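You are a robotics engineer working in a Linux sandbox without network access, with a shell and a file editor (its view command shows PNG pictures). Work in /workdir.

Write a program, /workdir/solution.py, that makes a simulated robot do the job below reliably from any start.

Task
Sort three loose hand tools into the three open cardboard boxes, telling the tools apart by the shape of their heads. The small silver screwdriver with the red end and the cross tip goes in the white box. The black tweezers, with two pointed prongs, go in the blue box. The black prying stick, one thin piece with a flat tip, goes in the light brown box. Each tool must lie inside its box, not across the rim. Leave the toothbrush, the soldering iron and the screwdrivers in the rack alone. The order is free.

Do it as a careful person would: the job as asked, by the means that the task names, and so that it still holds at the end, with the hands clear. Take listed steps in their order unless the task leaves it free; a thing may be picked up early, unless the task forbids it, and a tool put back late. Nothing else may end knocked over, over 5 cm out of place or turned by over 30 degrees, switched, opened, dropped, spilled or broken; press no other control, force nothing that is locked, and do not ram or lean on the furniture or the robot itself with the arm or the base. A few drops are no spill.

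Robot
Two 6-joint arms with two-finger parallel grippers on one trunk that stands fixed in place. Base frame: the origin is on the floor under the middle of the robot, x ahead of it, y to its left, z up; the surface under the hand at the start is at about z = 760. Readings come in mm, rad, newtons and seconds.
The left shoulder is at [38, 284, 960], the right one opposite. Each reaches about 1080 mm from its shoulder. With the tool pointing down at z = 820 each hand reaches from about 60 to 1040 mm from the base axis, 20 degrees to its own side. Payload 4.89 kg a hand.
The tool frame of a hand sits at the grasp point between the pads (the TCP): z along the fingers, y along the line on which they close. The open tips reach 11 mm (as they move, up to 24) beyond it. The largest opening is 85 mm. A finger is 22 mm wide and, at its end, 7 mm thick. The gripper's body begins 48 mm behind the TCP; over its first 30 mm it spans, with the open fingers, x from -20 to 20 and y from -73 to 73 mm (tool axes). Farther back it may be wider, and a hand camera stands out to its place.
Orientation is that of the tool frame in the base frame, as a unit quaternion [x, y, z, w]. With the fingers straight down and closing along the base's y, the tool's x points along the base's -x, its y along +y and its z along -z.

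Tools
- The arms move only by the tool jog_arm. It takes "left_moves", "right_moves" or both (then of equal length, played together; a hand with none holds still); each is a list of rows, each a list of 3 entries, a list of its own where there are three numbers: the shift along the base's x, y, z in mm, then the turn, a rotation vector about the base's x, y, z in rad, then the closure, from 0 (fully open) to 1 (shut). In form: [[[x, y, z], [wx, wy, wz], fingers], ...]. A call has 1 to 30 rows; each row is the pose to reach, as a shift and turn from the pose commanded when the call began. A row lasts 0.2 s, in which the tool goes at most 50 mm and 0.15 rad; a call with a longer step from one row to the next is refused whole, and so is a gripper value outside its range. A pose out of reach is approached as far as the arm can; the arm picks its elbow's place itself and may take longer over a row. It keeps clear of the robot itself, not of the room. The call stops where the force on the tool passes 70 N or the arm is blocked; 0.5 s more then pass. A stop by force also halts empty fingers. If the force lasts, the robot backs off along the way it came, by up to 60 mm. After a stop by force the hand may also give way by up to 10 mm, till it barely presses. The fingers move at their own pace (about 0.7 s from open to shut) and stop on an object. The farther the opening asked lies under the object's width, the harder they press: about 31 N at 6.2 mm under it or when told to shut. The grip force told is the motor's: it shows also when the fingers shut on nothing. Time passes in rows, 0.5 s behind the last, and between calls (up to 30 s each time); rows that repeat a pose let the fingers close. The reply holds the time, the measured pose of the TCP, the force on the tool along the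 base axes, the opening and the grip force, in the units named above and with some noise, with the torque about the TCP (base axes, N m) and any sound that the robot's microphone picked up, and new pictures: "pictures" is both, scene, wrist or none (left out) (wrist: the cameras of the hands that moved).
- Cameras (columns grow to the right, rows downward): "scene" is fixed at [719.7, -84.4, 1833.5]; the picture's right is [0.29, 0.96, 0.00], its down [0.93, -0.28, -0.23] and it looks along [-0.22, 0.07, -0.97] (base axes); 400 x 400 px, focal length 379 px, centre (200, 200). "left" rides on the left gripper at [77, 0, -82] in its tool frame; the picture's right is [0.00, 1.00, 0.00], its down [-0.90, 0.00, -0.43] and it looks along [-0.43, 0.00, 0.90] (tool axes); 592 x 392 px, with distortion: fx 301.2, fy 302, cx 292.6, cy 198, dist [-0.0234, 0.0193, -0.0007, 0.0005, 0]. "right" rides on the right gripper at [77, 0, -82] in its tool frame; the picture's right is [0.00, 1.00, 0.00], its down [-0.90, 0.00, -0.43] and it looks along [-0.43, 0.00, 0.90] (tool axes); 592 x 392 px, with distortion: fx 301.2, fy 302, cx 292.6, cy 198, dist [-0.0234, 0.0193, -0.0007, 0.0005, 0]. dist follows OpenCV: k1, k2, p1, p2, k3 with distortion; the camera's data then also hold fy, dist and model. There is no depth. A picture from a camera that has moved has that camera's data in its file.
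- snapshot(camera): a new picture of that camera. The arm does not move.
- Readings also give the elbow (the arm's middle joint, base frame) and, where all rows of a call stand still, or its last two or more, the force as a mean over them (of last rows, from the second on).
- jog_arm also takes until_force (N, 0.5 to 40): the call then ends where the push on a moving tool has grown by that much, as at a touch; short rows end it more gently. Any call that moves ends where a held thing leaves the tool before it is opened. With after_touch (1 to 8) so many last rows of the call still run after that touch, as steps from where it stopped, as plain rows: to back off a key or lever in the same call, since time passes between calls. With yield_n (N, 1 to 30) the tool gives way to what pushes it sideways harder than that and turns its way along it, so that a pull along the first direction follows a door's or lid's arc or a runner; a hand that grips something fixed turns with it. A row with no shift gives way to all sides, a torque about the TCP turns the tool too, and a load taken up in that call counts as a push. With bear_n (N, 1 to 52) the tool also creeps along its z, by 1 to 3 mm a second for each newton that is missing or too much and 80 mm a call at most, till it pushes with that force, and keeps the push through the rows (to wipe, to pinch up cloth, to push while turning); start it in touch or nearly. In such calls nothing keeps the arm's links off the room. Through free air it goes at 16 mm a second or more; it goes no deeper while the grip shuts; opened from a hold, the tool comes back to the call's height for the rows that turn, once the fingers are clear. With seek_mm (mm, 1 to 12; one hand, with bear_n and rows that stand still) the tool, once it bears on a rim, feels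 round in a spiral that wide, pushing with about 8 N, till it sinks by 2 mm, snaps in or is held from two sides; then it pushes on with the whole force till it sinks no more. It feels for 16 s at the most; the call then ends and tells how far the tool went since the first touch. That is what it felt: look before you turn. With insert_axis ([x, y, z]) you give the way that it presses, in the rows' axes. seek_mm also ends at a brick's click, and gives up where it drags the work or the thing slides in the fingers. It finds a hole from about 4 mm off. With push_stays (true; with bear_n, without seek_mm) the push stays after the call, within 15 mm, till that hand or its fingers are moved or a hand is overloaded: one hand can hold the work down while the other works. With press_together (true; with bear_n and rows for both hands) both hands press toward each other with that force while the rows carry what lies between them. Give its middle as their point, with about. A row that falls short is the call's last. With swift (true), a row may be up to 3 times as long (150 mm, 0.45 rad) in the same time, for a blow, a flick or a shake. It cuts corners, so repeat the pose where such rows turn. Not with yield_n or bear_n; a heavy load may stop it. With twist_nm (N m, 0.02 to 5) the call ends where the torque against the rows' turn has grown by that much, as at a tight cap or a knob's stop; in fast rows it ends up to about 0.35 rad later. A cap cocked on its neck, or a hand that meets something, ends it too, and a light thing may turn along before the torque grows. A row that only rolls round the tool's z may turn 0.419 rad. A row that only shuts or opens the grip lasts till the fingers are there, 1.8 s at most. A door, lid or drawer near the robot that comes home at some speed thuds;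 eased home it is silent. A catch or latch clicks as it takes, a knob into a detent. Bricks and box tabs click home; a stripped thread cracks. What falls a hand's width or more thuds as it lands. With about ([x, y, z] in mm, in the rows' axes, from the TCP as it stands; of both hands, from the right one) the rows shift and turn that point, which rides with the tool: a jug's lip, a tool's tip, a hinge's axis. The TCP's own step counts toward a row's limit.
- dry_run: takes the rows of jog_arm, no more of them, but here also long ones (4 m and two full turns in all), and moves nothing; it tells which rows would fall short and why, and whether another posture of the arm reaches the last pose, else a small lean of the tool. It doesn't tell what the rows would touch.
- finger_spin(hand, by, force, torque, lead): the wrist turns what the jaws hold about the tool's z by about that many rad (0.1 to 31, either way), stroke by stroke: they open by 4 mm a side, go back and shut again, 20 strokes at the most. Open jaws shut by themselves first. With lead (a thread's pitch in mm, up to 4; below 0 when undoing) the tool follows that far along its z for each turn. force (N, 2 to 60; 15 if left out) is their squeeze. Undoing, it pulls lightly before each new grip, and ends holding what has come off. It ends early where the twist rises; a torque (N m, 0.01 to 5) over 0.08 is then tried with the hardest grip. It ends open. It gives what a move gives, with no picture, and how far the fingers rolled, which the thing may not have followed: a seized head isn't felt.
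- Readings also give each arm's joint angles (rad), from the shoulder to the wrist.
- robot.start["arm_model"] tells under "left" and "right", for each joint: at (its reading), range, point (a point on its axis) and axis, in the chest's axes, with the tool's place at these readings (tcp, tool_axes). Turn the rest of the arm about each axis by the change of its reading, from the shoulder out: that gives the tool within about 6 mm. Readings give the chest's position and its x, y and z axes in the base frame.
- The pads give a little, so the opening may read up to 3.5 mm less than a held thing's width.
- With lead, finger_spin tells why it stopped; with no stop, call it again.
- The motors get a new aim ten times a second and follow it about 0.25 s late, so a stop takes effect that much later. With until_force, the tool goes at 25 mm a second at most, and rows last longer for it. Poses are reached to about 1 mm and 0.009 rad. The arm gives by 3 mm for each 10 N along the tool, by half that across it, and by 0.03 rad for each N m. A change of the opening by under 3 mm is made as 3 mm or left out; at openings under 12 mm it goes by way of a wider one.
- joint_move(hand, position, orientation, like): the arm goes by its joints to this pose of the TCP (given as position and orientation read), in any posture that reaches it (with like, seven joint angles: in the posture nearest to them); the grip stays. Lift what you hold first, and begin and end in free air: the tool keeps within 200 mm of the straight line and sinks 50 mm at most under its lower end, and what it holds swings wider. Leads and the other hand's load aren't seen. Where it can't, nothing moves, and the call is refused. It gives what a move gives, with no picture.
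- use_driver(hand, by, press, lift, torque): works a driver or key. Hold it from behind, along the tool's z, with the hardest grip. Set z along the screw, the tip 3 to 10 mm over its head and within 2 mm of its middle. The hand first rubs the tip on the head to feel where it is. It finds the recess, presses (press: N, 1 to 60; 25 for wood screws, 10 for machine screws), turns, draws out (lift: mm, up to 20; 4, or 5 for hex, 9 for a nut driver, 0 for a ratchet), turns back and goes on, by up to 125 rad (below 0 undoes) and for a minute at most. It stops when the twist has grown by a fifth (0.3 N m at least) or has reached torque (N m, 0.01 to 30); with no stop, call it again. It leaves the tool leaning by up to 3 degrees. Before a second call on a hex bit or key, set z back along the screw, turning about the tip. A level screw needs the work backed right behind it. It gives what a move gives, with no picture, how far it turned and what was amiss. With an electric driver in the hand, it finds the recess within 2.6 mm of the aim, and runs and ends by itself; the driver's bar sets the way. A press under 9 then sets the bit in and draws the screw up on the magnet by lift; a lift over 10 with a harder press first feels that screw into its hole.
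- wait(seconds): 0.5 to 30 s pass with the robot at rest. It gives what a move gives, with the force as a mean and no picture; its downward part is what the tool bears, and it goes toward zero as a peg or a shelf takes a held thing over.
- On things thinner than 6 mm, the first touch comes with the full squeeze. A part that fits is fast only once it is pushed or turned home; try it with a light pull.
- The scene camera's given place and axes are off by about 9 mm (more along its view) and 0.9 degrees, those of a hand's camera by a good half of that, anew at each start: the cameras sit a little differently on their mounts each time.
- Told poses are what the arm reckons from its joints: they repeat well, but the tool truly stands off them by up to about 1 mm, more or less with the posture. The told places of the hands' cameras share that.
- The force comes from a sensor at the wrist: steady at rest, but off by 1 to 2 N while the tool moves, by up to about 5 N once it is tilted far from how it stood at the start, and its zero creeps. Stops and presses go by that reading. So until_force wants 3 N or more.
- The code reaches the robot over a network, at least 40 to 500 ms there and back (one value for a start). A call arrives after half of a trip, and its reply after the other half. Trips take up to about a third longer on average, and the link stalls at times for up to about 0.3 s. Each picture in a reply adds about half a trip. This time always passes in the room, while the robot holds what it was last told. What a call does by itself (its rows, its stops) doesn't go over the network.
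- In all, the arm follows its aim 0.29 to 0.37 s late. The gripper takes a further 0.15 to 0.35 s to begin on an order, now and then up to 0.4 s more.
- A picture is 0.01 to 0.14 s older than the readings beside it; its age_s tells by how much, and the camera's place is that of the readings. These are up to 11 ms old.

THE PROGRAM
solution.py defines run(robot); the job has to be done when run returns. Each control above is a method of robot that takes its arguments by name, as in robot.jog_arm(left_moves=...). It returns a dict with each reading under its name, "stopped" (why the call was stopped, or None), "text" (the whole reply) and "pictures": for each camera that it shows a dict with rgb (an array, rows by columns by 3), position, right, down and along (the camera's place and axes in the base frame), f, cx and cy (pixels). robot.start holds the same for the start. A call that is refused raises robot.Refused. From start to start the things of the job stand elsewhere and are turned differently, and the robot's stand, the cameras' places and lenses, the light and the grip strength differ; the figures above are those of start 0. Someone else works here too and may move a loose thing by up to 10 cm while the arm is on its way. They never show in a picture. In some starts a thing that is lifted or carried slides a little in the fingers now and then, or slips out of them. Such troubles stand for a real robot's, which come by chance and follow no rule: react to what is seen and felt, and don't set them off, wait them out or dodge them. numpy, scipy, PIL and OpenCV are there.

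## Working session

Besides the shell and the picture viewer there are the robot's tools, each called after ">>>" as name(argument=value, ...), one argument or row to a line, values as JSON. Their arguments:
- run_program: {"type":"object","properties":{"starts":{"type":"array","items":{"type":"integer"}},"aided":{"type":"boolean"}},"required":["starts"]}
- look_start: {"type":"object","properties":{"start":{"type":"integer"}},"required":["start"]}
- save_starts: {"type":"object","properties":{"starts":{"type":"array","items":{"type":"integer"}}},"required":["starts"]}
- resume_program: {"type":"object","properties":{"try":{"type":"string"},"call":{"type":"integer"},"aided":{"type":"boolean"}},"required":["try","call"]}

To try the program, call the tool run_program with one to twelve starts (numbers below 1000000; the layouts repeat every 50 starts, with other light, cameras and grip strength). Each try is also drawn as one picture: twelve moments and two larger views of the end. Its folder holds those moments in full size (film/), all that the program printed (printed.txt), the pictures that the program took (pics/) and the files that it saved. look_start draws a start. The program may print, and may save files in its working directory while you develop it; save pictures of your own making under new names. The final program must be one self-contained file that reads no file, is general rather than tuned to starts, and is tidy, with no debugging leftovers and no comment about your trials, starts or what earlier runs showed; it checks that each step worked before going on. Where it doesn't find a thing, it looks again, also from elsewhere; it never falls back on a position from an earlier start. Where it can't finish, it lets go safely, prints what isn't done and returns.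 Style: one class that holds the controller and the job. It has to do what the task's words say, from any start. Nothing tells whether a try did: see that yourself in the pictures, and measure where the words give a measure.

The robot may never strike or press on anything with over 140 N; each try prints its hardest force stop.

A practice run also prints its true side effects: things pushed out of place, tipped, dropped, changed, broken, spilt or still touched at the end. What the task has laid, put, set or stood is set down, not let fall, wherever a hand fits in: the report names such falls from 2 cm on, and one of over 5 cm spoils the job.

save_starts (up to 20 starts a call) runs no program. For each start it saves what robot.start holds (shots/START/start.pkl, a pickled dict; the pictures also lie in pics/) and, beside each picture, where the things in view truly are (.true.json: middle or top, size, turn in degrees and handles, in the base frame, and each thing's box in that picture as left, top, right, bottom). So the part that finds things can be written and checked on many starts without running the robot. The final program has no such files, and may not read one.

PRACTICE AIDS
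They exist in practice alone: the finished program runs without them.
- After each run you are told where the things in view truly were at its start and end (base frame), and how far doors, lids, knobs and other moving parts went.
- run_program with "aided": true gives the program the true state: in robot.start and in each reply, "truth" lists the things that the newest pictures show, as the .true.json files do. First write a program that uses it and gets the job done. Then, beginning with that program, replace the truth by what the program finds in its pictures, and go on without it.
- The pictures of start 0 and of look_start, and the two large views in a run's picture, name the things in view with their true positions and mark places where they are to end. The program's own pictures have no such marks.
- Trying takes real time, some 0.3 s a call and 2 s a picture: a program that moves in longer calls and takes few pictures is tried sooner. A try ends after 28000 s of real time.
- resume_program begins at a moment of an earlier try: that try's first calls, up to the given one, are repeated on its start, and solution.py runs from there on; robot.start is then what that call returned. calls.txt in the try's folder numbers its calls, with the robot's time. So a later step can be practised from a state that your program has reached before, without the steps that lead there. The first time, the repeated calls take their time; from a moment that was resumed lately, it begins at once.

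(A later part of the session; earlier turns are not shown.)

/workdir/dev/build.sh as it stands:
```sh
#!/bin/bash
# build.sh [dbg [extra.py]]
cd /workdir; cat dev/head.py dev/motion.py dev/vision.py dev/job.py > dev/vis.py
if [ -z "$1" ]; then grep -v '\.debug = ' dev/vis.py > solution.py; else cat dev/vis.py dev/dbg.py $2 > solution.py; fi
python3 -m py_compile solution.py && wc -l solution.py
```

```bash
cd /workdir && dev/build.sh && wc -l solution.py && cat solution.py | sed -n 1,420p
```

```text
1013 solution.py
1013 solution.py
"""Sort a screwdriver, tweezers and a prying stick into three cardboard boxes.

Lengths are in mm, angles in rad, places in the base frame. The hands always point
straight down; a hand's heading is the direction in which its camera looks.
"""
import itertools
from types import SimpleNamespace

import cv2
import numpy as np
from scipy.optimize import least_squares, minimize
from scipy.spatial.transform import Rotation

# The job, in the order in which it is done: each tool and the colour of its box.
JOB = {"screwdriver": "white", "tweezers": "blue", "stick": "brown"}
LOOKALIKE = {"tweezers": "stick", "stick": "tweezers"}
MAX_ATTEMPTS = 10

# Bench and boxes.
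BENCH = 760.0
BOX_HALF = np.array([93.5, 48.5])
BOX_HEIGHT, BOX_WALL, BOX_FLOOR = 25.0, 3.0, 4.0

# Colours as (warmth, yellowness), see ToolSorter.colour; the wood sets the white balance.
WOOD = np.array([0.55, 0.03])
BOX_COLOUR = {"white": np.array([0.02, 0.0]), "blue": np.array([-0.88, 0.04]),
              "brown": np.array([0.73, 0.14])}

# Tools: length, greatest width, and the best place to hold them (from the middle, to the head).
LENGTH = {"screwdriver": 113.0, "tweezers": 132.0, "stick": 141.0}
WIDTH = {"screwdriver": 12.5, "tweezers": 9.0, "stick": 6.0}
HOLD_RANGE = {"screwdriver": (-40, 10), "tweezers": (-44, 20), "stick": (-50, 50)}
HOLD_AT = {"screwdriver": -13.0, "tweezers": 0.0, "stick": 0.0}
CAP_TO_MIDDLE = 53.0
TWEEZER_TIPS = 12.0

# Gripper.
FULL_OPENING = 85.0
TIP_REACH = 24.0
FINGER_HALF_WIDTH, FINGER_THICKNESS = 11.0, 12.0
TOUCH_N = 3.5
MAX_ROWS = 30
FAST, GENTLE, LIFT, CREEP = 44.0, 25.0, 12.0, 4.5  # mm per row
TURN_STEP = 0.135
SIDE = {"left": 1.0, "right": -1.0}
POINTING_DOWN = Rotation.from_quat([0.0, 1.0, 0.0, 0.0])

# Heights of the TCP.
SURVEY_Z = BENCH + 320.0
LOOK_Z = BENCH + 175.0
RIM_Z = BENCH + TIP_REACH + BOX_HEIGHT
CARRY_Z = RIM_Z + 18.0

# Where the hands look from: three poses (shift, heading) to begin with; for a thing that is
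# missing, places round its last one, and a sweep of the bench.
SURVEY_FROM = {"left": np.array([560.0, 360.0, SURVEY_Z]), "right": np.array([560.0, -280.0, SURVEY_Z])}
SURVEY_POSES = [([0, 0, 0], 0.0), ([40, -50, -80], 0.7), ([40, 50, -80], -0.7)]
AROUND = [(-25, 0), (60, 90), (60, -90), (130, 0)]
SWEEP = [(x, y * way) for x, way in ((540, 1), (700, -1)) for y in (560, 280, 0, -280, -480)]


class ToolSorter:
    """Controller, vision and job."""

    def __init__(self, robot):
        self.robot = robot
        self.reply = robot.start
        self.closure = {hand: 0.0 for hand in SIDE}
        self.mount = {hand: np.zeros(6) for hand in SIDE}
        self.gains = {hand: np.ones(3, np.float32) for hand in SIDE}
        self.boxes = {}
        self.tools = {}
        self.lenient = False  # whether a black bar counts even where it merges with shade
        self.attempts = []  # the tools that the hand has reached for, in order
        self.blocked = []  # places where the hand met something on its way down
        self.unconfirmed = None  # the last tool that the look just before the grip did not show

    # ------------------------------------------------------------------ moving

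    def position(self, hand):
        return np.array(self.reply[hand + "_position"])

    def heading(self, hand):
        turn = Rotation.from_quat(self.reply[hand + "_orientation"]) * POINTING_DOWN.inv()
        return turn.as_euler("zyx")[0]

    def opening(self, hand):
        return self.reply[hand + "_gripper_width"]

    def holding(self, hand):
        return self.closure[hand] == 1.0 and self.opening(hand) > 1.2

    def move(self, goals, pace=FAST, rest=0, picture=False, **options):
        """Move hands in straight lines to their (position, heading); False if stopped early."""
        starts = {hand: (self.position(hand), self.heading(hand)) for hand in goals}
        steps = max(max(np.linalg.norm(goal - starts[hand][0]) / pace,
                        abs(heading - starts[hand][1]) / TURN_STEP)
                    for hand, (goal, heading) in goals.items())
        steps = max(int(np.ceil(steps)), 1)
        shares = [(k + 0.5) / steps for k in range(steps)] + [1.0] * (1 + rest)
        while shares:
            now, shares = shares[:MAX_ROWS], shares[MAX_ROWS:]
            rows = {hand + "_moves": [self.row(hand, starts[hand], goals[hand], share) for share in now]
                    for hand in goals}
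            if picture and not shares:
                rows["pictures"] = "wrist"
            self.reply = self.robot.jog_arm(**rows, **options)
            if self.reply["stopped"]:
                return False
        return True

    def row(self, hand, start, goal, share):
        position, heading = (a + share * (np.asarray(b) - a) for a, b in zip(start, goal))
        turn = (Rotation.from_rotvec([0, 0, heading]) * POINTING_DOWN
                * Rotation.from_quat(self.reply[hand + "_orientation"]).inv())
        shift = position - self.position(hand)
        return [shift.tolist(), turn.as_rotvec().tolist(), self.closure[hand]]

    def move_hand(self, hand, place, height, heading, **options):
        return self.move({hand: (np.array([*place, height]), heading)}, **options)

    def move_to_height(self, hand, height, **options):
        return self.move_hand(hand, self.position(hand)[:2], height, self.heading(hand), **options)

    def feel_down(self, hand, place, height, heading, force=TOUCH_N, **options):
        """Creep toward a pose; True if something was touched on the way."""
        return not self.move_hand(hand, place, height, heading,
                                  pace=CREEP, until_force=force, **options)

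    @staticmethod
    def closure_for(opening):
        return float(np.clip(1 - opening / FULL_OPENING, 0, 1))

    def set_fingers(self, hand, opening, rise=0.0):
        self.closure[hand] = self.closure_for(opening)
        self.move_to_height(hand, self.position(hand)[2] + rise, rest=4)

    def rise(self, hand):
        """Set down what the hand holds, and bring it straight up, clear of everything."""
        self.let_go(hand)
        if self.position(hand)[2] < LOOK_Z - 10:
            self.move_to_height(hand, LOOK_Z, pace=GENTLE)

    def park(self, hand):
        place = np.array([560.0, 400.0 * SIDE[hand], SURVEY_Z])
        if np.linalg.norm(self.position(hand) - place) > 10:
            self.rise(hand)
            self.closure[hand] = 0.0
            self.move({hand: (place, 0.0)})

    def camera_view(self, hand):
        """The view of the last reply; where that has no picture, of a new one."""
        if hand not in (self.reply.get("pictures") or {}):
            self.reply = {**self.reply, "pictures": self.robot.snapshot(camera=hand)["pictures"]}
        return self.view(hand, self.reply)

    def look(self, hand, place, height, heading):
        """Take a picture with an empty, open hand over a place, the other hand out of the way."""
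        self.park("right" if hand == "left" else "left")
        self.rise(hand)
        rest = 2 if self.closure[hand] == 0.0 else 4
        self.closure[hand] = 0.0
        self.move_hand(hand, place, height, heading, rest=rest, picture=True)
        return self.camera_view(hand)

    @staticmethod
    def hand_for(*places):
        return "left" if np.mean([place[1] for place in places]) > -100 else "right"

    # ------------------------------------------------------------------ geometry

    @staticmethod
    def unit(angle):
        return np.array([np.cos(angle), np.sin(angle)])

    @staticmethod
    def fold(angle, near=0.0):
        """The direction of the same line that lies nearest to `near`."""
        return near + (angle - near + np.pi / 2) % np.pi - np.pi / 2

    @staticmethod
    def grid(centre, angle, half_length, half_width, step):
        """Points on the bench: rows run along `angle`, columns across it."""
        along, across = (np.arange(-round(half / step), round(half / step) + 1) * step
                         for half in (half_length, half_width))
        s, t = np.meshgrid(along, across, indexing="ij")
        cos, sin = np.cos(angle), np.sin(angle)
        return np.dstack([centre[0] + s * cos - t * sin, centre[1] + s * sin + t * cos])

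    @staticmethod
    def local(thing, points):
        """Points as (along, across) from the middle of a box or tool."""
        cos, sin = np.cos(thing.angle), np.sin(thing.angle)
        return (points - thing.centre) @ np.array([[cos, -sin], [sin, cos]])

    def point_on(self, thing, along, across=0.0):
        return (thing.centre + along * self.unit(thing.angle)
                + across * self.unit(thing.angle + np.pi / 2))

    def turned_maps(self, xy, maps, step_deg):
        """Yield the maps of an upright grid, turned so that rows run along each angle.

        With them comes a function that gives the bench point of a turned pixel.
        """
        rows, cols = xy.shape[:2]
        step = xy[1, 0, 0] - xy[0, 0, 0]
        middle = np.array([cols - 1, rows - 1]) / 2
        for angle in np.radians(np.arange(0, 180, step_deg)):
            cos, sin = np.cos(angle), np.sin(angle)
            size = (int(cols * abs(cos) + rows * sin), int(rows * abs(cos) + cols * sin))
            turn = np.array([[cos, sin], [-sin, cos]])
            warp = np.column_stack([turn, middle - turn @ np.array(size) / 2])
            turned = [cv2.warpAffine(m, warp, size, flags=cv2.INTER_LINEAR | cv2.WARP_INVERSE_MAP)
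                      for m in maps]
            yield angle, turned, lambda r, c, warp=warp: xy[0, 0] + step * (warp @ [c, r, 1])[::-1]

    # ------------------------------------------------------------------ cameras

    def view(self, hand, reply):
        """The hand's picture in this reply, with its corrected camera pose."""
        picture = reply["pictures"][hand]
        view = SimpleNamespace(picture=picture, tcp=np.array(reply[hand + "_position"]),
                               rgb=np.asarray(picture["rgb"], np.float32) * self.gains[hand])
        view.origin, view.axes = self.camera_pose(picture, self.mount[hand])
        view.clear = self.clear_of_fingers(view, reply[hand + "_orientation"],
                                           reply[hand + "_gripper_width"])
        return view

    @staticmethod
    def camera_pose(picture, mount):
        axes = np.column_stack([picture["right"], picture["down"], picture["along"]])
        return (picture["position"] + axes @ mount[:3],
                axes @ Rotation.from_rotvec(mount[3:]).as_matrix())

    @staticmethod
    def project(view, points):
        picture = view.picture
        seen = (points - view.origin) @ view.axes
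        depth = np.maximum(seen[..., 2], 1.0)
        x, y = (np.clip(seen[..., k] / depth, -1.6, 1.6) for k in (0, 1))
        k1, k2, p1, p2, k3 = picture.get("dist", np.zeros(5))
        r2 = x * x + y * y
        radial = 1 + r2 * (k1 + r2 * (k2 + r2 * k3))
        u = x * radial + 2 * p1 * x * y + p2 * (r2 + 2 * x * x)
        v = y * radial + p1 * (r2 + 2 * y * y) + 2 * p2 * x * y
        return np.stack([picture["f"] * u + picture["cx"],
                         picture.get("fy", picture["f"]) * v + picture["cy"]], -1).astype(np.float32)

    def clear_of_fingers(self, view, orientation, opening):
        """Mask of the pixels that the hand's own fingers do not cover."""
        mask = np.zeros(view.rgb.shape[:2], np.uint8)
        mask[2:-2, 2:-2] = 1
        tip = TIP_REACH + 1.5 - 13 * (opening / FULL_OPENING) ** 3
        links = ((13, 10, 0, 42), (14, 18, 22, 55), (19, 29, 48, 70), (21, 46, 64, 95))
        for side, (half_x, thickness, front, back) in itertools.product((-1, 1), links):
            corners = [[x, side * (opening / 2 + y), tip - z] for x in (-half_x, half_x)
                       for y in (-1.5, thickness) for z in (front, back)]
            pixels = self.project(view, view.tcp + Rotation.from_quat(orientation).apply(corners))
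            cv2.fillConvexPoly(mask, cv2.convexHull(pixels.astype(np.int32)), 0)
        return mask

    def sample(self, view, xy, height):
        """Colours of the points xy at this height, and whether each of them is in sight."""
        pixels = self.project(view, np.dstack([xy, np.full(xy.shape[:2], height)]))
        rgb = cv2.remap(view.rgb, pixels, None, cv2.INTER_LINEAR, borderMode=cv2.BORDER_REPLICATE)
        return rgb, cv2.remap(view.clear, pixels, None, cv2.INTER_NEAREST) > 0

    @staticmethod
    def colour(rgb):
        """Warmth (red over blue), yellowness (green over both) and brightness, as logarithms."""
        red, green, blue = np.moveaxis(np.log(rgb + 2), -1, 0)
        return red - blue, green - (red + blue) / 2, np.maximum(np.maximum(red, green), blue)

    def calibrate(self, hand, replies):
        """Find how the camera really sits on its mount, and its white balance.

        The mount is right when the bench's grain falls on the same places from all poses.
        Returns whether enough of the grain agreed.
        """
        self.gains[hand] = np.ones(3, np.float32)
        views = [self.view(hand, reply) for reply in replies]
        xy = self.grid(np.mean([view.tcp[:2] for view in views], 0) + [30, 0], 0, 220, 380, 1.25)
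        scale = np.array([5, 5, 5, 0.01, 0.01, 0.01])
        mount = self.mount[hand]

        def on_bench(view, rays, trial):
            origin, axes = self.camera_pose(view.picture, trial)
            rays = rays @ axes.T
            return origin[:2] + rays[:, :2] * ((BENCH - origin[2]) / rays[:, 2:])

        def gaps(trial):
            return np.vstack([on_bench(a, rays_a, trial) - on_bench(b, rays_b, trial)
                              for a, b, rays_a, rays_b, _ in pairs])

        for reach in (20, 5):
            for view in views:
                view.origin, view.axes = self.camera_pose(view.picture, mount)
            pairs = [(a, b, *self.match_grain(a, b, xy, reach))
                     for a, b in itertools.combinations(views, 2)]
            if len(gaps(mount)) < 40:
                return False
            for softness in (4.0, 1.5, 0.5):
                mount = least_squares(lambda m: np.r_[gaps(m).ravel(), 0.3 * m / scale], mount,
                                      x_scale=scale, loss="cauchy", f_scale=softness).x
        agreed = np.linalg.norm(gaps(mount), axis=1) < 1.2
        if agreed.sum() < 40:
            return False
        warmth, yellowness, _ = self.colour(np.vstack([pair[4] for pair in pairs])[agreed])
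        cast = np.array([np.median(warmth), np.median(yellowness)]) - WOOD
        self.gains[hand] = np.exp([-cast[0] / 2, -cast[1], cast[0] / 2]).astype(np.float32)
        self.mount[hand] = mount
        return True

    def match_grain(self, view_a, view_b, xy, reach, half=16):
        """Patches of the bench found in both views: their rays in each, and their colour."""
        step = xy[1, 0, 0] - xy[0, 0, 0]
        (rgb, clear_a), (rgb_b, clear_b) = (self.sample(v, xy, BENCH) for v in (view_a, view_b))
        a, b = (np.clip(cv2.GaussianBlur(g, (0, 0), 1.3) - cv2.GaussianBlur(g, (0, 0), 6), -0.08, 0.08)
                for g in (np.log(rgb.sum(2) + 20), np.log(rgb_b.sum(2) + 20)))
        usable = cv2.erode((clear_a & clear_b).astype(np.uint8), np.ones((2 * half + 5,) * 2))
        wide = half + reach
        found = []
        for r, c in itertools.product(*(range(wide, size - wide, 12) for size in a.shape)):
            if not usable[r, c]:
                continue
            fit = cv2.matchTemplate(b[r - wide:r + wide + 1, c - wide:c + wide + 1],
                                    a[r - half:r + half + 1, c - half:c + half + 1],
                                    cv2.TM_CCOEFF_NORMED)
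            i, j = np.unravel_index(fit.argmax(), fit.shape)
            if fit[i, j] < 0.6 or min(i, j) == 0 or max(i, j) == 2 * reach:
                continue
            p = fit[i - 1:i + 2, j - 1:j + 2]
            twist = (p[0, 2] + p[2, 0] - p[0, 0] - p[2, 2]) / 4
            bend = np.array([[2 * p[1, 1] - p[0, 1] - p[2, 1], twist],
                             [twist, 2 * p[1, 1] - p[1, 0] - p[1, 2]]])
            weak, strong = np.linalg.eigvalsh(bend)
            if weak > max(0.02, 0.15 * strong):
                slope = np.array([p[2, 1] - p[0, 1], p[1, 2] - p[1, 0]]) / 2
                shift = np.array([i, j]) - reach + np.linalg.solve(bend, slope)
                found.append([*xy[r, c], BENCH, *(xy[r, c] + step * shift), BENCH, *rgb[r, c]])
        found = np.reshape(found, (-1, 9))
        return ((found[:, :3] - view_a.origin) @ view_a.axes,
                (found[:, 3:6] - view_b.origin) @ view_b.axes, found[:, 6:])

    # ------------------------------------------------------------------ seeing boxes

    def box_likeness(self, view, xy, name):
        """+1 where the picture has the box's colour, -1 where it has another, 0 out of sight."""
        rgb, clear = self.sample(view, xy, BENCH + BOX_HEIGHT)
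        warmth, yellowness, brightness = self.colour(cv2.GaussianBlur(rgb, (0, 0), 0.7))
        d_warm, d_yellow = warmth - BOX_COLOUR[name][0], yellowness - BOX_COLOUR[name][1]
        if name == "brown":
            margin = np.minimum.reduce([(d_yellow + 0.1 * d_warm + 0.062) / 0.025,
                                        (0.14 - d_yellow) / 0.04, (0.33 - abs(d_warm - 0.08)) / 0.08])
        elif name == "blue":
            margin = np.minimum((0.62 - abs(d_warm)) / 0.2, (0.2 - abs(d_yellow)) / 0.05)
        else:
            margin = np.minimum.reduce([(0.27 - abs(d_warm)) / 0.1, (0.12 - abs(d_yellow)) / 0.04,
                                        (brightness - 4.1) / 0.2])
        return (np.clip(margin, -1, 1) * clear).astype(np.float32), clear

    def find_box(self, view, name, centre, reach):
        """The box of this colour within `reach` of `centre`, or None."""
        step = 3.0
        xy = self.grid(centre, 0, reach[0] + 110, reach[1] + 110, step)
        likeness, _ = self.box_likeness(view, xy, name)
        inner, outer = (tuple(2 * int(h / step) + 1 for h in BOX_HALF[::-1] + grow) for grow in (0, 16))
        best = (0.12, None, None)
        for angle, (turned,), place in self.turned_maps(xy, [np.maximum(likeness, -0.5)], 5):
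            inside, around = (cv2.boxFilter(turned, -1, size, normalize=False,
                                            borderType=cv2.BORDER_CONSTANT) for size in (inner, outer))
            score = (2 * inside - around) / np.prod(inner)
            r, c = np.unravel_index(score.argmax(), score.shape)
            if score[r, c] > best[0]:
                best = (score[r, c], place(r, c), angle)
        box = None if best[1] is None else self.fit_box(view, name, *best[1:])
        return box if box and box.plain else None

    def fit_box(self, view, name, centre, angle):
        """Fit the box's outline, as this camera sees it, to the patch of its colour.

        None if it does not fit. The box is `plain` if its colour fills the outline well.
        """
        xy = self.grid(centre, angle, 145, 100, 1.5)
        likeness, clear = self.box_likeness(view, xy, name)
        points, likeness = xy.reshape(-1, 2), likeness.ravel()
        shrink = 1 - BOX_HEIGHT / (view.origin[2] - BENCH)

        def depth_inside(pose):
            along, across = self.unit(pose[2] / 80), self.unit(pose[2] / 80 + np.pi / 2)
            rim = np.array([pose[:2] + i * BOX_HALF[0] * along + j * BOX_HALF[1] * across
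                            for i in (-1, 1) for j in (-1, 1)])
            foot = view.origin[:2] + (rim - view.origin[:2]) * shrink
            hull = cv2.convexHull(np.vstack([rim, foot]).astype(np.float32))[:, 0].astype(float)
            edges = np.roll(hull, -1, 0) - hull
            normals = edges[:, ::-1] * [-1, 1] / (np.linalg.norm(edges, axis=1, keepdims=True) + 1e-9)
            return (normals @ points.T - (normals * hull).sum(1, keepdims=True)).min(0)

        def misfit(pose):
            return -likeness @ np.clip(depth_inside(pose) / 2, -1, 1) + 0.2 * np.abs(pose - start).sum()

        start = np.array([*centre, angle * 80])
        pose = minimize(misfit, start, method="Nelder-Mead",
                        options={"initial_simplex": np.vstack([start, start + 6 * np.eye(3)]),
                                 "xatol": 0.2, "fatol": 2.0}).x
        box = SimpleNamespace(centre=pose[:2], angle=self.fold(pose[2] / 80))
        depth, clear = depth_inside(pose), clear.ravel()
        inside, border = (depth > 2) & clear, (depth > 2) & (depth < 9) & clear
        outside = (depth < -2) & (depth > -9) & clear
        along, across = self.local(box, points[outside]).T
        beyond_end = abs(along) - BOX_HALF[0] > abs(across) - BOX_HALF[1]
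        walls = beyond_end, ~beyond_end & (across > 0), ~beyond_end & (across < 0)
        box.seen = inside.sum() / (depth > 2).sum()
        if box.seen < 0.35 or min(wall.sum() for wall in walls) < 60:
            return None
        fill, edge, spill = ((likeness[zone] > 0).mean() for zone in (inside, border, outside))
        box.score = box.seen * fill * edge * (1 - spill)
        box.plain = fill > 0.78 and edge > 0.7
        return box if fill > 0.6 and edge > 0.55 and spill < 0.25 else None
```

```bash
cd /workdir && sed -n 421,720p solution.py
```

```text
    # ------------------------------------------------------------------ seeing tools

    def find_tools(self, view, centre, reach):
        """All loose tools within `reach` of `centre`."""
        xy = self.grid(centre, 0, reach[0] + 75, reach[1] + 75, 1.5)
        silver = self.find_screwdrivers(view, xy)
        return silver + [tool for tool in self.find_black_tools(view, xy)
                         if not any(self.same_line(tool, other) for other in silver)]

    def is_red(self, rgb):
        warmth, yellowness, brightness = self.colour(rgb)
        return (yellowness < -0.25) & (warmth > 0.6) & (brightness > 3.9)

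    def find_screwdrivers(self, view, xy):
        """Small red caps from which a silver body and a thin dark shaft lead off."""
        step = xy[1, 0, 0] - xy[0, 0, 0]
        rgb, clear = self.sample(view, xy, BENCH + 7)
        red = self.is_red(rgb) & clear
        count, labels, stats, _ = cv2.connectedComponentsWithStats(red.astype(np.uint8))
        found = []
        for k in range(1, count):
            if 40 < stats[k, cv2.CC_STAT_AREA] * step ** 2 < 320 and stats[k, 2:4].max() * step < 26:
                found.append(self.trace_screwdriver(view, xy[labels == k].mean(0)))
        return [tool for tool in found if tool]

    def trace_screwdriver(self, view, cap):
        """Try all directions from a red cap; body and shaft must each begin and end where due."""
        angles = np.radians(np.arange(0, 360, 0.5))
        along = np.column_stack([np.cos(angles), np.sin(angles)])[:, None]
        across = along[..., ::-1] * [-1, 1]
        s = np.arange(10, 142, 2.0)
        spokes = cap + along * s[:, None]

        def band(*offsets):
            rgb, clear = zip(*(self.sample(view, spokes + across * t, BENCH + 7) for t in offsets))
            warmth, _, brightness = self.colour(np.mean(rgb, 0))
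            return warmth, brightness, np.all(clear, 0)

        def mean(values, first, last):
            return values[:, (s >= first) & (s < last)].mean(1)

        warmth, brightness, clear = band(-4, -2, 0, 2, 4)
        silver = mean((abs(warmth) < 0.33) & (brightness > 3.9) & clear, 10, 68) > 0.75
        contrast = np.minimum(*(np.hypot(warmth - w, (brightness - b) / 2)
                                for w, b, _ in (band(-10), band(10)))).clip(0, 0.5) * clear
        ridge = (np.minimum(band(-3)[1], band(3)[1]) - band(0)[1]).clip(0, 0.9) * clear
        body = mean(contrast, 10, 68) - mean(contrast, 88, 120)
        shaft = mean(ridge, 86, 104) - np.maximum(mean(ridge, 50, 74), mean(ridge, 124, 142))
        score = (body + shaft) * silver
        best = score.argmax()
        if score[best] < 0.25:
            return None
        return SimpleNamespace(kind="screwdriver", centre=cap + CAP_TO_MIDDLE * along[best, 0],
                               angle=angles[best], length=LENGTH["screwdriver"], score=score[best],
                               whole=mean(clear, 84, 104)[best] == 1)

    def paleness(self, rgb):
        """Low on black things; shade on wood or coloured card keeps its colour and stays high."""
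        return self.colour(rgb)[2] + np.minimum(self.tint(rgb), 0.85)

    @staticmethod
    def tint(rgb):
        """How far a colour is from grey; the offset keeps it steady on very dark pixels."""
        return abs(np.log((rgb[..., 0] + 12) / (rgb[..., 2] + 12))) * 1.15

    def find_black_tools(self, view, xy):
        """Straight black bars of a tool's length that are darker than both their sides."""
        step = xy[1, 0, 0] - xy[0, 0, 0]
        rgb, clear = self.sample(view, xy, BENCH + 4)
        pale = self.paleness(cv2.GaussianBlur(rgb, (0, 0), 1.0))
        gap = round(9 / step)
        lines = []
        for angle, (turned, seen), place in self.turned_maps(xy, [pale, clear.astype(np.float32)], 3):
            ridge = np.minimum(np.roll(turned, gap, 1), np.roll(turned, -gap, 1)) - turned
            score = cv2.blur(np.clip(ridge, -0.1, 0.6) * (seen > 0.99), (1, round(105 / step)),
                             borderType=cv2.BORDER_CONSTANT)
            for _ in range(3):
                r, c = np.unravel_index(score.argmax(), score.shape)
                if score[r, c] > 0.25:
                    lines.append((score[r, c], place(r, c), angle))
                score[max(r - 60, 0):r + 60, max(c - gap, 0):c + gap] = 0
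        tried, found = [], []
        for _, centre, angle in sorted(lines, key=lambda line: -line[0]):
            line = SimpleNamespace(centre=centre, angle=angle)
            if len(tried) < 12 and not any(self.same_line(line, other) for other in tried):
                tried.append(line)
                tool = self.trace_black_tool(view, centre, angle)
                if tool and not any(self.same_line(tool, other) for other in found):
                    found.append(tool)
        return found

    def same_line(self, a, b, within=10.0):
        along, across = np.abs(self.local(b, a.centre))
        return along < 50 and across < within and abs(self.fold(a.angle - b.angle)) < 0.25

    def trace_black_tool(self, view, centre, angle):
        """Follow a black bar to its ends. Returns the tool that it is, or None."""
        step = 0.5
        s, t = np.arange(-220, 221) * step, np.arange(-24, 25) * step
        for _ in range(3):
            rgb, clear = self.sample(view, self.grid(centre, angle, s[-1], t[-1], step), BENCH + 4)
            rgb = cv2.blur(rgb, (1, 5))
            pale = self.paleness(rgb)
            ground = np.minimum(*(np.median(pale[:, side * t > 7.5], 1) for side in (-1, 1)))
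            ink = np.maximum(ground[:, None] - pale, 0) * (abs(t) <= 8)
            strength = ink[:, abs(t) <= 6.5].max(1)
            level = np.median(strength[abs(s) < 35])
            inked = (strength > 0.4 * level) & clear[:, abs(t) <= 3].all(1)
            inked = cv2.morphologyEx(inked.astype(np.uint8)[:, None], cv2.MORPH_CLOSE, np.ones((25, 1)))
            runs = cv2.connectedComponents(inked)[1][:, 0]
            rows = np.flatnonzero((runs == runs[len(s) // 2]) & (runs > 0))
            if level < 0.35 or len(rows) * step < 90:
                return None
            weight = np.maximum(ink[rows] - 0.4 * strength[rows, None], 0) + 1e-6
            middle = weight @ t / weight.sum(1)
            trust = np.ones(len(rows))
            for _ in range(4):
                line = np.polyfit(s[rows], middle, 1, w=trust)
                crooked = np.abs(middle - np.polyval(line, s[rows]))
                trust = 1 / (1 + (crooked / 0.7) ** 2)
            half_way = s[rows].mean()
            centre = (centre + half_way * self.unit(angle)
                      + np.polyval(line, half_way) * self.unit(angle + np.pi / 2))
            angle += np.arctan(line[0])
        width = np.median((ink[rows] > 0.5 * strength[rows, None]).sum(1)) * step
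        brightness, tint = self.colour(rgb[rows])[2], self.tint(rgb[rows])
        core = np.arange(len(rows)), ink[rows].argmax(1)
        beside, tint_beside = (min(np.median(values[:, side * t > 7.5]) for side in (-1, 1))
                               for values in (brightness, tint))
        slack = 1.3 if self.lenient else 1.0
        black = (level * slack > 0.82 and beside - np.median(brightness[core]) > 0.25
                 or level > 0.7 and tint_beside > 0.72)
        on_black = tint_beside < 0.3 and beside < 4.4
        straight = np.percentile(crooked, 70) < 0.9 * level * slack ** 2
        sized = 100 / slack < len(rows) * step < 162 * slack and 3.8 < width < 13
        if on_black or not (black and straight and sized):
            return None
        tool = SimpleNamespace(centre=centre, angle=angle, length=len(rows) * step, score=level,
                               whole=clear[max(rows[0] - 8, 0):rows[-1] + 9, abs(t) <= 3].all())
        return self.name_by_head(tool, ink[rows], t, np.median(tint[core]))

    def name_by_head(self, tool, ink, t, tint):
        """Two prongs make tweezers, one even piece the stick. None for a bar that is neither.

        `ink` is the bar's darkness, with rows along it and columns at the offsets `t`.
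        Tweezers on their side hide one prong under the other, and are known by their long taper.
        """
        forks = []
        for end in (ink[4:32], ink[-32:-4]):
            profile = np.median(end, 0)
            prongs = min(profile[abs(t - side * 4.75) <= 0.5].max() for side in (-1, 1))
            forks.append((prongs - profile[abs(t) <= 0.5].mean()) / (profile.max() + 1e-6))
        darkest = ink[:, abs(t) <= 6.5].max(1, keepdims=True).clip(0.3)
        widths = (ink / darkest - 0.3).clip(0).sum(1)
        middle = np.median(widths[len(ink) // 2 - 30:len(ink) // 2 + 30]) + 1e-6
        tapers = np.median(widths[24:56]) / middle, np.median(widths[-56:-24]) / middle
        tool.forked = max(forks) > -0.35 and abs(forks[0] - forks[1]) > 0.35
        if tool.forked and tint < 0.55:
            head = np.argmax(forks)
        elif tint > 0.27 or min(tapers) > 1.25:
            return None
        elif min(tapers) + tool.whole * (tool.length - 130) / 100 < 0.8:
            head = np.argmin(tapers)
            tool.score /= 2
        else:
            tool.kind = "stick"
            return tool
        tool.kind = "tweezers"
        tool.angle += np.pi * (head == 0)
        tool.centre = self.point_on(tool, TWEEZER_TIPS / 2)
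        tool.length += TWEEZER_TIPS
        return tool

    def held_offset(self, view, heading, kind):
        """How far the held tool's middle lies ahead of the fingers, or None if not seen."""
        xy = self.grid(view.tcp, heading, 110, 12, 0.5)
        s, t = np.arange(-220, 221) * 0.5, np.arange(-24, 25) * 0.5
        rgb, clear = self.sample(view, xy, view.tcp[2] - TIP_REACH + 6)
            red = self.is_red(rgb)[:, abs(t) <= 4].mean(1) > 0.5
            if not 8 < red.sum() < 40:
                return None
            cap = np.median(s[red])
            return cap - np.sign(cap) * CAP_TO_MIDDLE
        pale = self.paleness(cv2.blur(rgb, (1, 5)))
        ground = np.minimum(*(np.median(pale[:, side * t > 7.5], 1) for side in (-1, 1)))
        inked = (ground - pale[:, abs(t) <= 4].min(1) > 0.6) & clear[:, abs(t) <= 4].all(1)
        inked = cv2.morphologyEx(inked.astype(np.uint8)[:, None], cv2.MORPH_CLOSE, np.ones((13, 1)))
        runs = cv2.connectedComponents(inked)[1][:, 0]
        label = runs[s == -26][0]
        return s[runs == label].min() + LENGTH[kind] / 2 - 3 if label else None

    # ------------------------------------------------------------------ finding things

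    def survey(self):
        """Look over the bench from three poses of each hand, and calibrate on these pictures."""
        replies, hands = {}, list(SIDE)
        for forward in (0.0, 60.0):
            taken = []
            for shift, heading in SURVEY_POSES if hands else []:
                goals = {hand: (SURVEY_FROM[hand] + shift + [forward, 0, 0], heading) for hand in hands}
                self.move(goals, rest=2, picture=True)
                taken.append(self.reply)
            replies.update({hand: taken for hand in hands})
            hands = [hand for hand in hands if not self.calibrate(hand, taken)]
        boxes, tools = [], []
        for view in [self.view(hand, reply) for hand in SIDE for reply in replies[hand]]:
            boxes += [(name, self.find_box(view, name, *self.field(view))) for name in BOX_COLOUR]
            tools += self.find_tools(view, *self.field(view))
        boxes = [(name, box) for name, box in boxes if box and box.seen > 0.75]
        self.boxes = dict(sorted(boxes, key=lambda found: found[1].score))
        self.tools = {tool.kind: tool for tool in sorted(tools, key=self.trust)}

    @staticmethod
    def trust(tool):
        return tool.whole, tool.score

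    @staticmethod
    def field(view):
        """Middle and reach of the part of the bench that is searched in a view."""
        if view.tcp[2] > LOOK_Z + 30:
            return view.tcp[:2] + [60, 0], (170, 330)
        return view.tcp[:2], (110, 110)

    def search_views(self, known, sweep=True):
        """Views from high up: all round a thing's last known place, then along the whole bench."""
        places = [known.centre + shift for shift in AROUND] if known else []
        for place in places + SWEEP * sweep:
            yield self.look(self.hand_for(place), place, SURVEY_Z, 0.0)

    def see_box(self, view, name):
        """The box as this view shows it, at its known place or elsewhere; None if it does not."""
        known = self.boxes[name]
        box = self.fit_box(view, name, known.centre, known.angle)
        if not (box and (box.plain or self.same_place(box, known))):
            box = self.find_box(view, name, *self.field(view))
        if not box:
            return None
        clearly_seen = box.plain and box.seen > 0.75
        if self.same_place(box, known) and not clearly_seen:
            return known
        if not clearly_seen and np.linalg.norm(box.centre - view.tcp[:2]) > 130:
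            return None
        self.boxes[name] = box
        return box

    def same_place(self, a, b):
        return np.linalg.norm(a.centre - b.centre) < 7 and abs(self.fold(a.angle - b.angle)) < 0.07

    def locate_box(self, name):
        for view in self.search_views(self.boxes.get(name)):
            box = self.find_box(view, name, *self.field(view))
            if box and box.seen > 0.75:
                self.boxes[name] = box
                return True
        self.boxes.pop(name, None)
        return False

    def locate_tool(self, kind):
        """Find a tool and stop over it, in line with it. Returns (hand, view) or None.

        Only when it shows plainly nowhere on the bench does a doubtful sight of it count.
        """
        known = self.tools.get(kind)
        for lenient in (False, True):
            self.lenient = lenient
            for guess in self.guesses(kind, known):
                found = self.inspect(kind, guess)
                if found:
                    return found
        self.tools.pop(kind, None)
        return None

    def guesses(self, kind, known):
        """Where a tool may lie: at its last known place, or as a search shows it."""
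        if known:
            yield known
        for view in self.search_views(known, sweep=not self.lenient):
            yield from [tool for tool in self.tools_in(view, kind) if tool.kind == kind][:2]

    def tools_in(self, view, sought):
        """The tools in a view, the most trusted first.

        A black tool that has been handled may lie so that its head does not show. It is then
        known by its place: on the line where it was last seen or, if just let go, near there.
        """
        tools = sorted(self.find_tools(view, *self.field(view)), key=self.trust, reverse=True)
        missing = self.attempts[-1:] == [sought] and all(tool.kind != sought for tool in tools)
        for tool in tools:
            own, other = self.tools.get(tool.kind), self.tools.get(LOOKALIKE.get(tool.kind))
            if not other or other.kind not in self.attempts or tool.forked:
                continue
            near = missing and other.kind == sought and np.linalg.norm(tool.centre - other.centre) < 100
            if (near or self.same_line(tool, other)) and not (own and self.same_line(tool, own)):
                tool.kind = other.kind
        return tools

    def inspect(self, kind, guess):
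        """Look at a supposed tool from close by, until the camera stands in line with it."""
        hand = self.hand_for(guess.centre, self.boxes[JOB[kind]].centre)
```

```bash
cd /workdir && sed -n 721,1013p solution.py
```

```text
        for _ in range(4):
            heading = self.heading_along(hand, guess.angle)
            view = self.look(hand, guess.centre, LOOK_Z, heading)
            tools = self.tools_in(view, kind)
            self.remember(tool for tool in reversed(tools) if tool.kind != kind)
            guess = next((tool for tool in tools if tool.kind == kind), None)
            if not guess:
                return None
            along, across = np.abs(self.local(guess, view.tcp[:2]))
            in_line = along < 20 and across < 8 and abs(self.fold(guess.angle - heading)) < 0.1
            if in_line and (guess.whole or self.lenient):
                self.tools[kind] = guess
                return hand, view
        return None

    def remember(self, tools):
        """Note the places of tools that were seen plainly in passing."""
        for tool in tools:
            near_known = np.linalg.norm(tool.centre - self.tools.get(tool.kind, tool).centre) < 130
            if near_known and tool.whole and tool.score > 0.95 and not self.lenient:
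                self.tools[tool.kind] = tool

    def heading_along(self, hand, angle):
        """A heading along this line that keeps the camera on the robot's side of the hand."""
        heading = self.fold(angle, self.heading(hand))
        return heading if abs(heading) < 1.68 else self.fold(angle)

    def lies_inside(self, tool, box):
        """Both ends within the walls, even if all of the error in the seen length is at one end."""
        reach = (LENGTH[tool.kind] + abs(tool.length - LENGTH[tool.kind])) / 2 + 2
        ends = np.array([self.point_on(tool, -reach), self.point_on(tool, reach)])
        return (np.abs(self.local(box, ends)) < BOX_HALF - BOX_WALL - 1).all()

    # ------------------------------------------------------------------ picking

    def obstacles(self, tool):
        """Points on the box walls and on the other tools, in the tool's frame, and their radii."""
        points, radii = [np.empty((0, 2))], [[]]
        for box in self.boxes.values():
            area = self.grid(box.centre, box.angle, *(BOX_HALF - BOX_WALL / 2), 1.0)
            points.append(np.vstack([area[0], area[-1], area[:, 0], area[:, -1]]))
            radii.append([BOX_WALL / 2] * len(points[-1]))
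        for other in self.tools.values():
            if other.kind != tool.kind and not self.same_line(other, tool, 4.0):
                axis = self.grid(other.centre, other.angle, LENGTH[other.kind] / 2, 0, 1.0)
                points.append(axis[:, 0])
                radii.append([0.0] * len(points[-1]))
        return self.local(tool, np.vstack(points)), np.concatenate(radii)

    def room_beside(self, tool, along):
        """Free width to the right and the left of the tool's axis, where the fingers would stand."""
        points, radii = self.obstacles(tool)
        near = abs(points[:, 0] - along) < FINGER_HALF_WIDTH + 4
        return np.array([np.min(abs(points[:, 1]) - radii, initial=60.0,
                                where=near & (side * points[:, 1] >= 0)) for side in (-1, 1)])

    def plan_grasp(self, tool):
        """Where along the tool the fingers have most room, and how wide they may open there.

        Tall things stand at the back of the bench, so after meeting one, only places nearer
        to the robot count. None if there is no such place.
        """
        plans = []
        for along in np.arange(*HOLD_RANGE[tool.kind], 2.0):
            spare = self.room_beside(tool, along) - WIDTH[tool.kind] / 2 - FINGER_THICKNESS
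            gaps = np.clip(spare * 0.6, 1.5, 8.0)
            place = self.point_on(tool, along, (gaps[1] - gaps[0]) / 2)
            if all(np.linalg.norm(place - met) > 100 or place[0] < met[0] - 18 for met in self.blocked):
                plans.append(SimpleNamespace(
                    place=place, along=along, spare=spare.min(),
                    opening=max(WIDTH[tool.kind] + gaps.sum(), 13.0),
                    merit=min(spare.min(), 11) - 0.1 * abs(along - HOLD_AT[tool.kind])))
        return max(plans, key=lambda plan: plan.merit, default=None)

    def box_under(self, place):
        boxes = (box for box in self.boxes.values() if (abs(self.local(box, place)) < BOX_HALF).all())
        return next(boxes, None)

    def floor_under(self, place):
        return BENCH + BOX_FLOOR if self.box_under(place) else BENCH

    def lane(self):
        """The x of the row of boxes. Nothing tall stands on this line or in front of it."""
        return np.median([box.centre[0] for box in self.boxes.values()])

    def pick(self, hand, kind):
        """Take the tool that the hand stands over. Returns the grasp, or None if it failed."""
        tool = self.tools[kind]
        grasp = self.plan_grasp(tool)
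        if not grasp:
            return self.draw(hand, tool, [self.point_on(tool, HOLD_AT[kind])], np.array([-30.0, 0.0]))
        if grasp.spare < 2:
            return self.pick_from_rim(hand, tool) or self.draw_from_wall(hand, tool)
        heading = self.fold(tool.angle, self.heading(hand))
        self.closure[hand] = self.closure_for(max(grasp.opening, 30))
        hover = grasp.place if self.blocked else tool.centre
        if self.feel_down(hand, hover, CARRY_Z + 5, heading, rest=1, picture=True):
            return self.note_block(hover)
        if not self.confirm(tool, self.camera_view(hand)):
            return None
        grasp = self.plan_grasp(tool) or grasp
        self.closure[hand] = self.closure_for(grasp.opening)
        heading = self.fold(tool.angle, heading)
        bottom = self.floor_under(grasp.place) + TIP_REACH
        if not self.feel_down(hand, grasp.place, CARRY_Z, heading, rest=1):
            self.feel_down(hand, grasp.place, bottom - 5, heading)
        if self.position(hand)[2] > bottom + 3.5:
            return self.note_block(grasp.place)
        self.move_to_height(hand, self.position(hand)[2] + 0.3)
        return self.grip(hand, tool, grasp)

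    def note_block(self, place):
        if place[0] > self.lane() + 30:
            self.blocked.append(place)

    def confirm(self, tool, view):
        """Refine the tool's line from just above it. False if it seems to have been moved."""
        for seen in self.find_tools(view, tool.centre, (15, 15)):
            along, across = self.local(tool, seen.centre)
            if (self.same_line(seen, tool, 7.0) and abs(along) < 18
                    and (seen.kind == "screwdriver") == (tool.kind == "screwdriver")):
                tool.centre = self.point_on(tool, 0.0, across)
                tool.angle = self.fold(seen.angle, tool.angle)
                return True
        before, self.unconfirmed = self.unconfirmed, tool
        return before is not None and np.linalg.norm(before.centre - tool.centre) < 5

    def grip(self, hand, tool, grasp):
        """Shut the lowered fingers and lift. Returns the grasp, or None if they hold no tool."""
        self.set_fingers(hand, 0.0)
        if not self.holding(hand) or self.opening(hand) > WIDTH[tool.kind] + 4:
            self.set_fingers(hand, grasp.opening)
            return None
        grasp.heading = self.heading(hand)
        grasp.offset = -grasp.along * np.cos(tool.angle - grasp.heading)
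        grasp.height = max(CARRY_Z, self.position(hand)[2] + 36)
        self.move_to_height(hand, grasp.height, pace=LIFT)
        return grasp if self.holding(hand) else None

    def pick_from_rim(self, hand, tool):
        """Grip just above the wall that comes nearest to the tool, in case it rests on that."""
        points, _ = self.obstacles(tool)
        along = np.clip(points[:, 0], *HOLD_RANGE[tool.kind])
        past_end = np.maximum(abs(points[:, 0]) - LENGTH[tool.kind] / 2, 0)
        apart = np.hypot(past_end, points[:, 1]) + 0.04 * abs(points[:, 0] - HOLD_AT[tool.kind])
        grasp = SimpleNamespace(along=along[apart.argmin()], opening=WIDTH[tool.kind] + 16)
        grasp.place = self.point_on(tool, grasp.along)
        self.closure[hand] = self.closure_for(grasp.opening)
        heading = self.fold(tool.angle, self.heading(hand))
        if self.feel_down(hand, grasp.place, RIM_Z + 1.5, heading, rest=1):
            self.move_to_height(hand, self.position(hand)[2] + 1.5)
        return self.grip(hand, tool, grasp)

    def draw_from_wall(self, hand, tool):
        """Draw a tool away from what it lies against, so that a finger fits between them."""
        room = self.room_beside(tool, HOLD_AT[tool.kind])
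        side = 1 if room[1] > room[0] else -1
        box = self.box_under(tool.centre)
        away = box.centre - tool.centre if box else side * self.unit(tool.angle + np.pi / 2)
        farthest = FINGER_HALF_WIDTH + WIDTH[tool.kind] / 2 - 1.5
        offsets = np.clip(FINGER_HALF_WIDTH - room.min() + np.array([2.0, 4.5]), 0, farthest)
        places = [self.point_on(tool, HOLD_AT[tool.kind], side * offset) for offset in offsets]
        self.draw(hand, tool, places, 24 * away / (np.linalg.norm(away) + 1e-6))

    def draw(self, hand, tool, places, shift):
        """Slide a tool with the shut finger tips, at the first place where they get down to it."""
        heading = self.fold(tool.angle + np.pi / 2)
        self.rise(hand)
        self.closure[hand] = 1.0
        self.move_hand(hand, places[0], LOOK_Z, heading)
        for place in places:
            self.feel_down(hand, place, self.position(hand)[2], heading)
            self.feel_down(hand, place, BENCH + TIP_REACH, heading)
            height = self.position(hand)[2]
            if abs(height - RIM_Z) > 2.5 and height < RIM_Z + WIDTH[tool.kind] + 3:
                self.move_hand(hand, place + shift, height, heading, pace=3.0, bear_n=2.5)
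                return
            self.move_to_height(hand, height + 8)

    # ------------------------------------------------------------------ placing

    def carry(self, hand, kind, goal, height, heading):
        """Carry the tool low, along the row of boxes, where nothing tall stands. False if lost."""
        here, lane = self.position(hand)[:2], self.lane()
        legs = [(goal, heading)]
        if np.linalg.norm(goal - here) > 40 or abs(heading - self.heading(hand)) > 0.2:
            legs = ([([lane, here[1]], self.heading(hand))] * int(here[0] > lane + 8)
                    + [([lane, goal[1]], heading)] * int(goal[0] > lane + 8) + legs)
        for k, (place, turn) in enumerate(legs, 1):
            last = k == len(legs)
            before = self.position(hand)[:2]
            arrived = self.move_hand(hand, place, height, turn,
                                     pace=GENTLE, rest=int(last), picture=last)
            way = self.position(hand)[:2] - before
            behind = way * min(0.5, 40 / (np.linalg.norm(way) + 1e-6)) * (not self.holding(hand))
            self.tools[kind] = SimpleNamespace(kind=kind, centre=before + way - behind,
                                               angle=self.heading(hand))
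            if not (arrived and self.holding(hand)):
                return False
        return True

    def deliver(self, hand, kind, grasp):
        """Lay the held tool in the middle of its box, wherever that stands by now."""
        name = JOB[kind]
        for _ in range(5):
            aim = self.boxes[name]
            heading = self.heading_along(hand, aim.angle)
            if not self.carry(hand, kind, aim.centre - 25 * self.unit(heading), grasp.height, heading):
                return
            view = self.camera_view(hand)
            box = self.see_box(view, name)
            if not box:
                break
            shift, turn = np.linalg.norm(box.centre - aim.centre), self.fold(box.angle - heading)
            if shift > 15 or abs(turn) > 0.15:
                continue
            offset = self.held_offset(view, heading, kind)
            heading = self.fold(box.angle, heading)
            place = box.centre - (grasp.offset if offset is None else offset) * self.unit(heading)
            if not self.carry(hand, kind, place, grasp.height, heading):
                return
            self.feel_down(hand, place, BENCH + TIP_REACH - 2, heading, picture=True)
            if not self.holding(hand) or self.over_box(self.camera_view(hand), name):
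                self.let_go(hand)
                self.tools[kind].centre = box.centre
                return
            self.move_to_height(hand, grasp.height, pace=LIFT)
        if self.carry(hand, kind, grasp.place, grasp.height, grasp.heading):
            self.let_go(hand)
            self.locate_box(name)

    def over_box(self, view, name):
        """Whether the box still lies round the lowered tool."""
        box = self.boxes[name]
        likeness, clear = self.box_likeness(view, self.grid(box.centre, box.angle, 85, 42, 2.0), name)
        return (likeness[clear] > 0).mean() > 0.55

    def let_go(self, hand):
        """Lower what the hand holds until it rests, and open the fingers a little."""
        if self.holding(hand):
            place = self.position(hand)[:2]
            bottom = self.floor_under(place) + TIP_REACH
            for force in (TOUCH_N, 2 * TOUCH_N):
                if self.position(hand)[2] > bottom + 4:
                    self.feel_down(hand, place, bottom - 4, self.heading(hand), force)
            self.set_fingers(hand, max(self.opening(hand) + 10, 20), rise=0.8)

    # ------------------------------------------------------------------ the job

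    def sort(self, kind):
        """Get one tool into its box. True once it has been seen lying there."""
        name = JOB[kind]
        while True:
            found = (name in self.boxes or self.locate_box(name)) and self.locate_tool(kind)
            if not found:
                return False
            hand, view = found
            tool = self.tools[kind]
            seen = {colour: self.see_box(view, colour) for colour, box in list(self.boxes.items())
                    if np.linalg.norm(box.centre - tool.centre) < 190}
            if seen.get(name) and self.lies_inside(tool, seen[name]):
                return True
            if self.attempts.count(kind) == MAX_ATTEMPTS:
                return False
            self.attempts.append(kind)
            grasp = self.pick(hand, kind)
            if grasp:
                self.blocked.clear()
                self.deliver(hand, kind, grasp)

    def unless_refused(self, step, *arguments):
        try:
            return step(*arguments)
        except self.robot.Refused as refusal:
            print("The robot refused a move:", refusal)
            return None

    def run(self):
        """Sort all tools, and go round again until a round finds each one lying in its box."""
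        self.unless_refused(self.survey)
        for _ in range(3):
            before = len(self.attempts)
            done = {kind: self.unless_refused(self.sort, kind) for kind in JOB}
            if all(done.values()) and len(self.attempts) == before:
                break
        for hand in SIDE:
            self.unless_refused(self.park, hand)
        for kind, name in JOB.items():
            print("Done:" if done[kind] else "NOT DONE:", f"the {kind} in the {name} box")


def run(robot):
    ToolSorter(robot).run()
```

```bash
cd /workdir && awk '{ if (length($0) > 105) print FILENAME": "FNR": "length($0) }' solution.py; python3 -m pyflakes solution.py 2>/dev/null; grep -n "debug\|open(\|truth" solution.py; ls runs | tail -5
```

```text
015_start7
015_start8
016_start2
016_start3
016_start7
```

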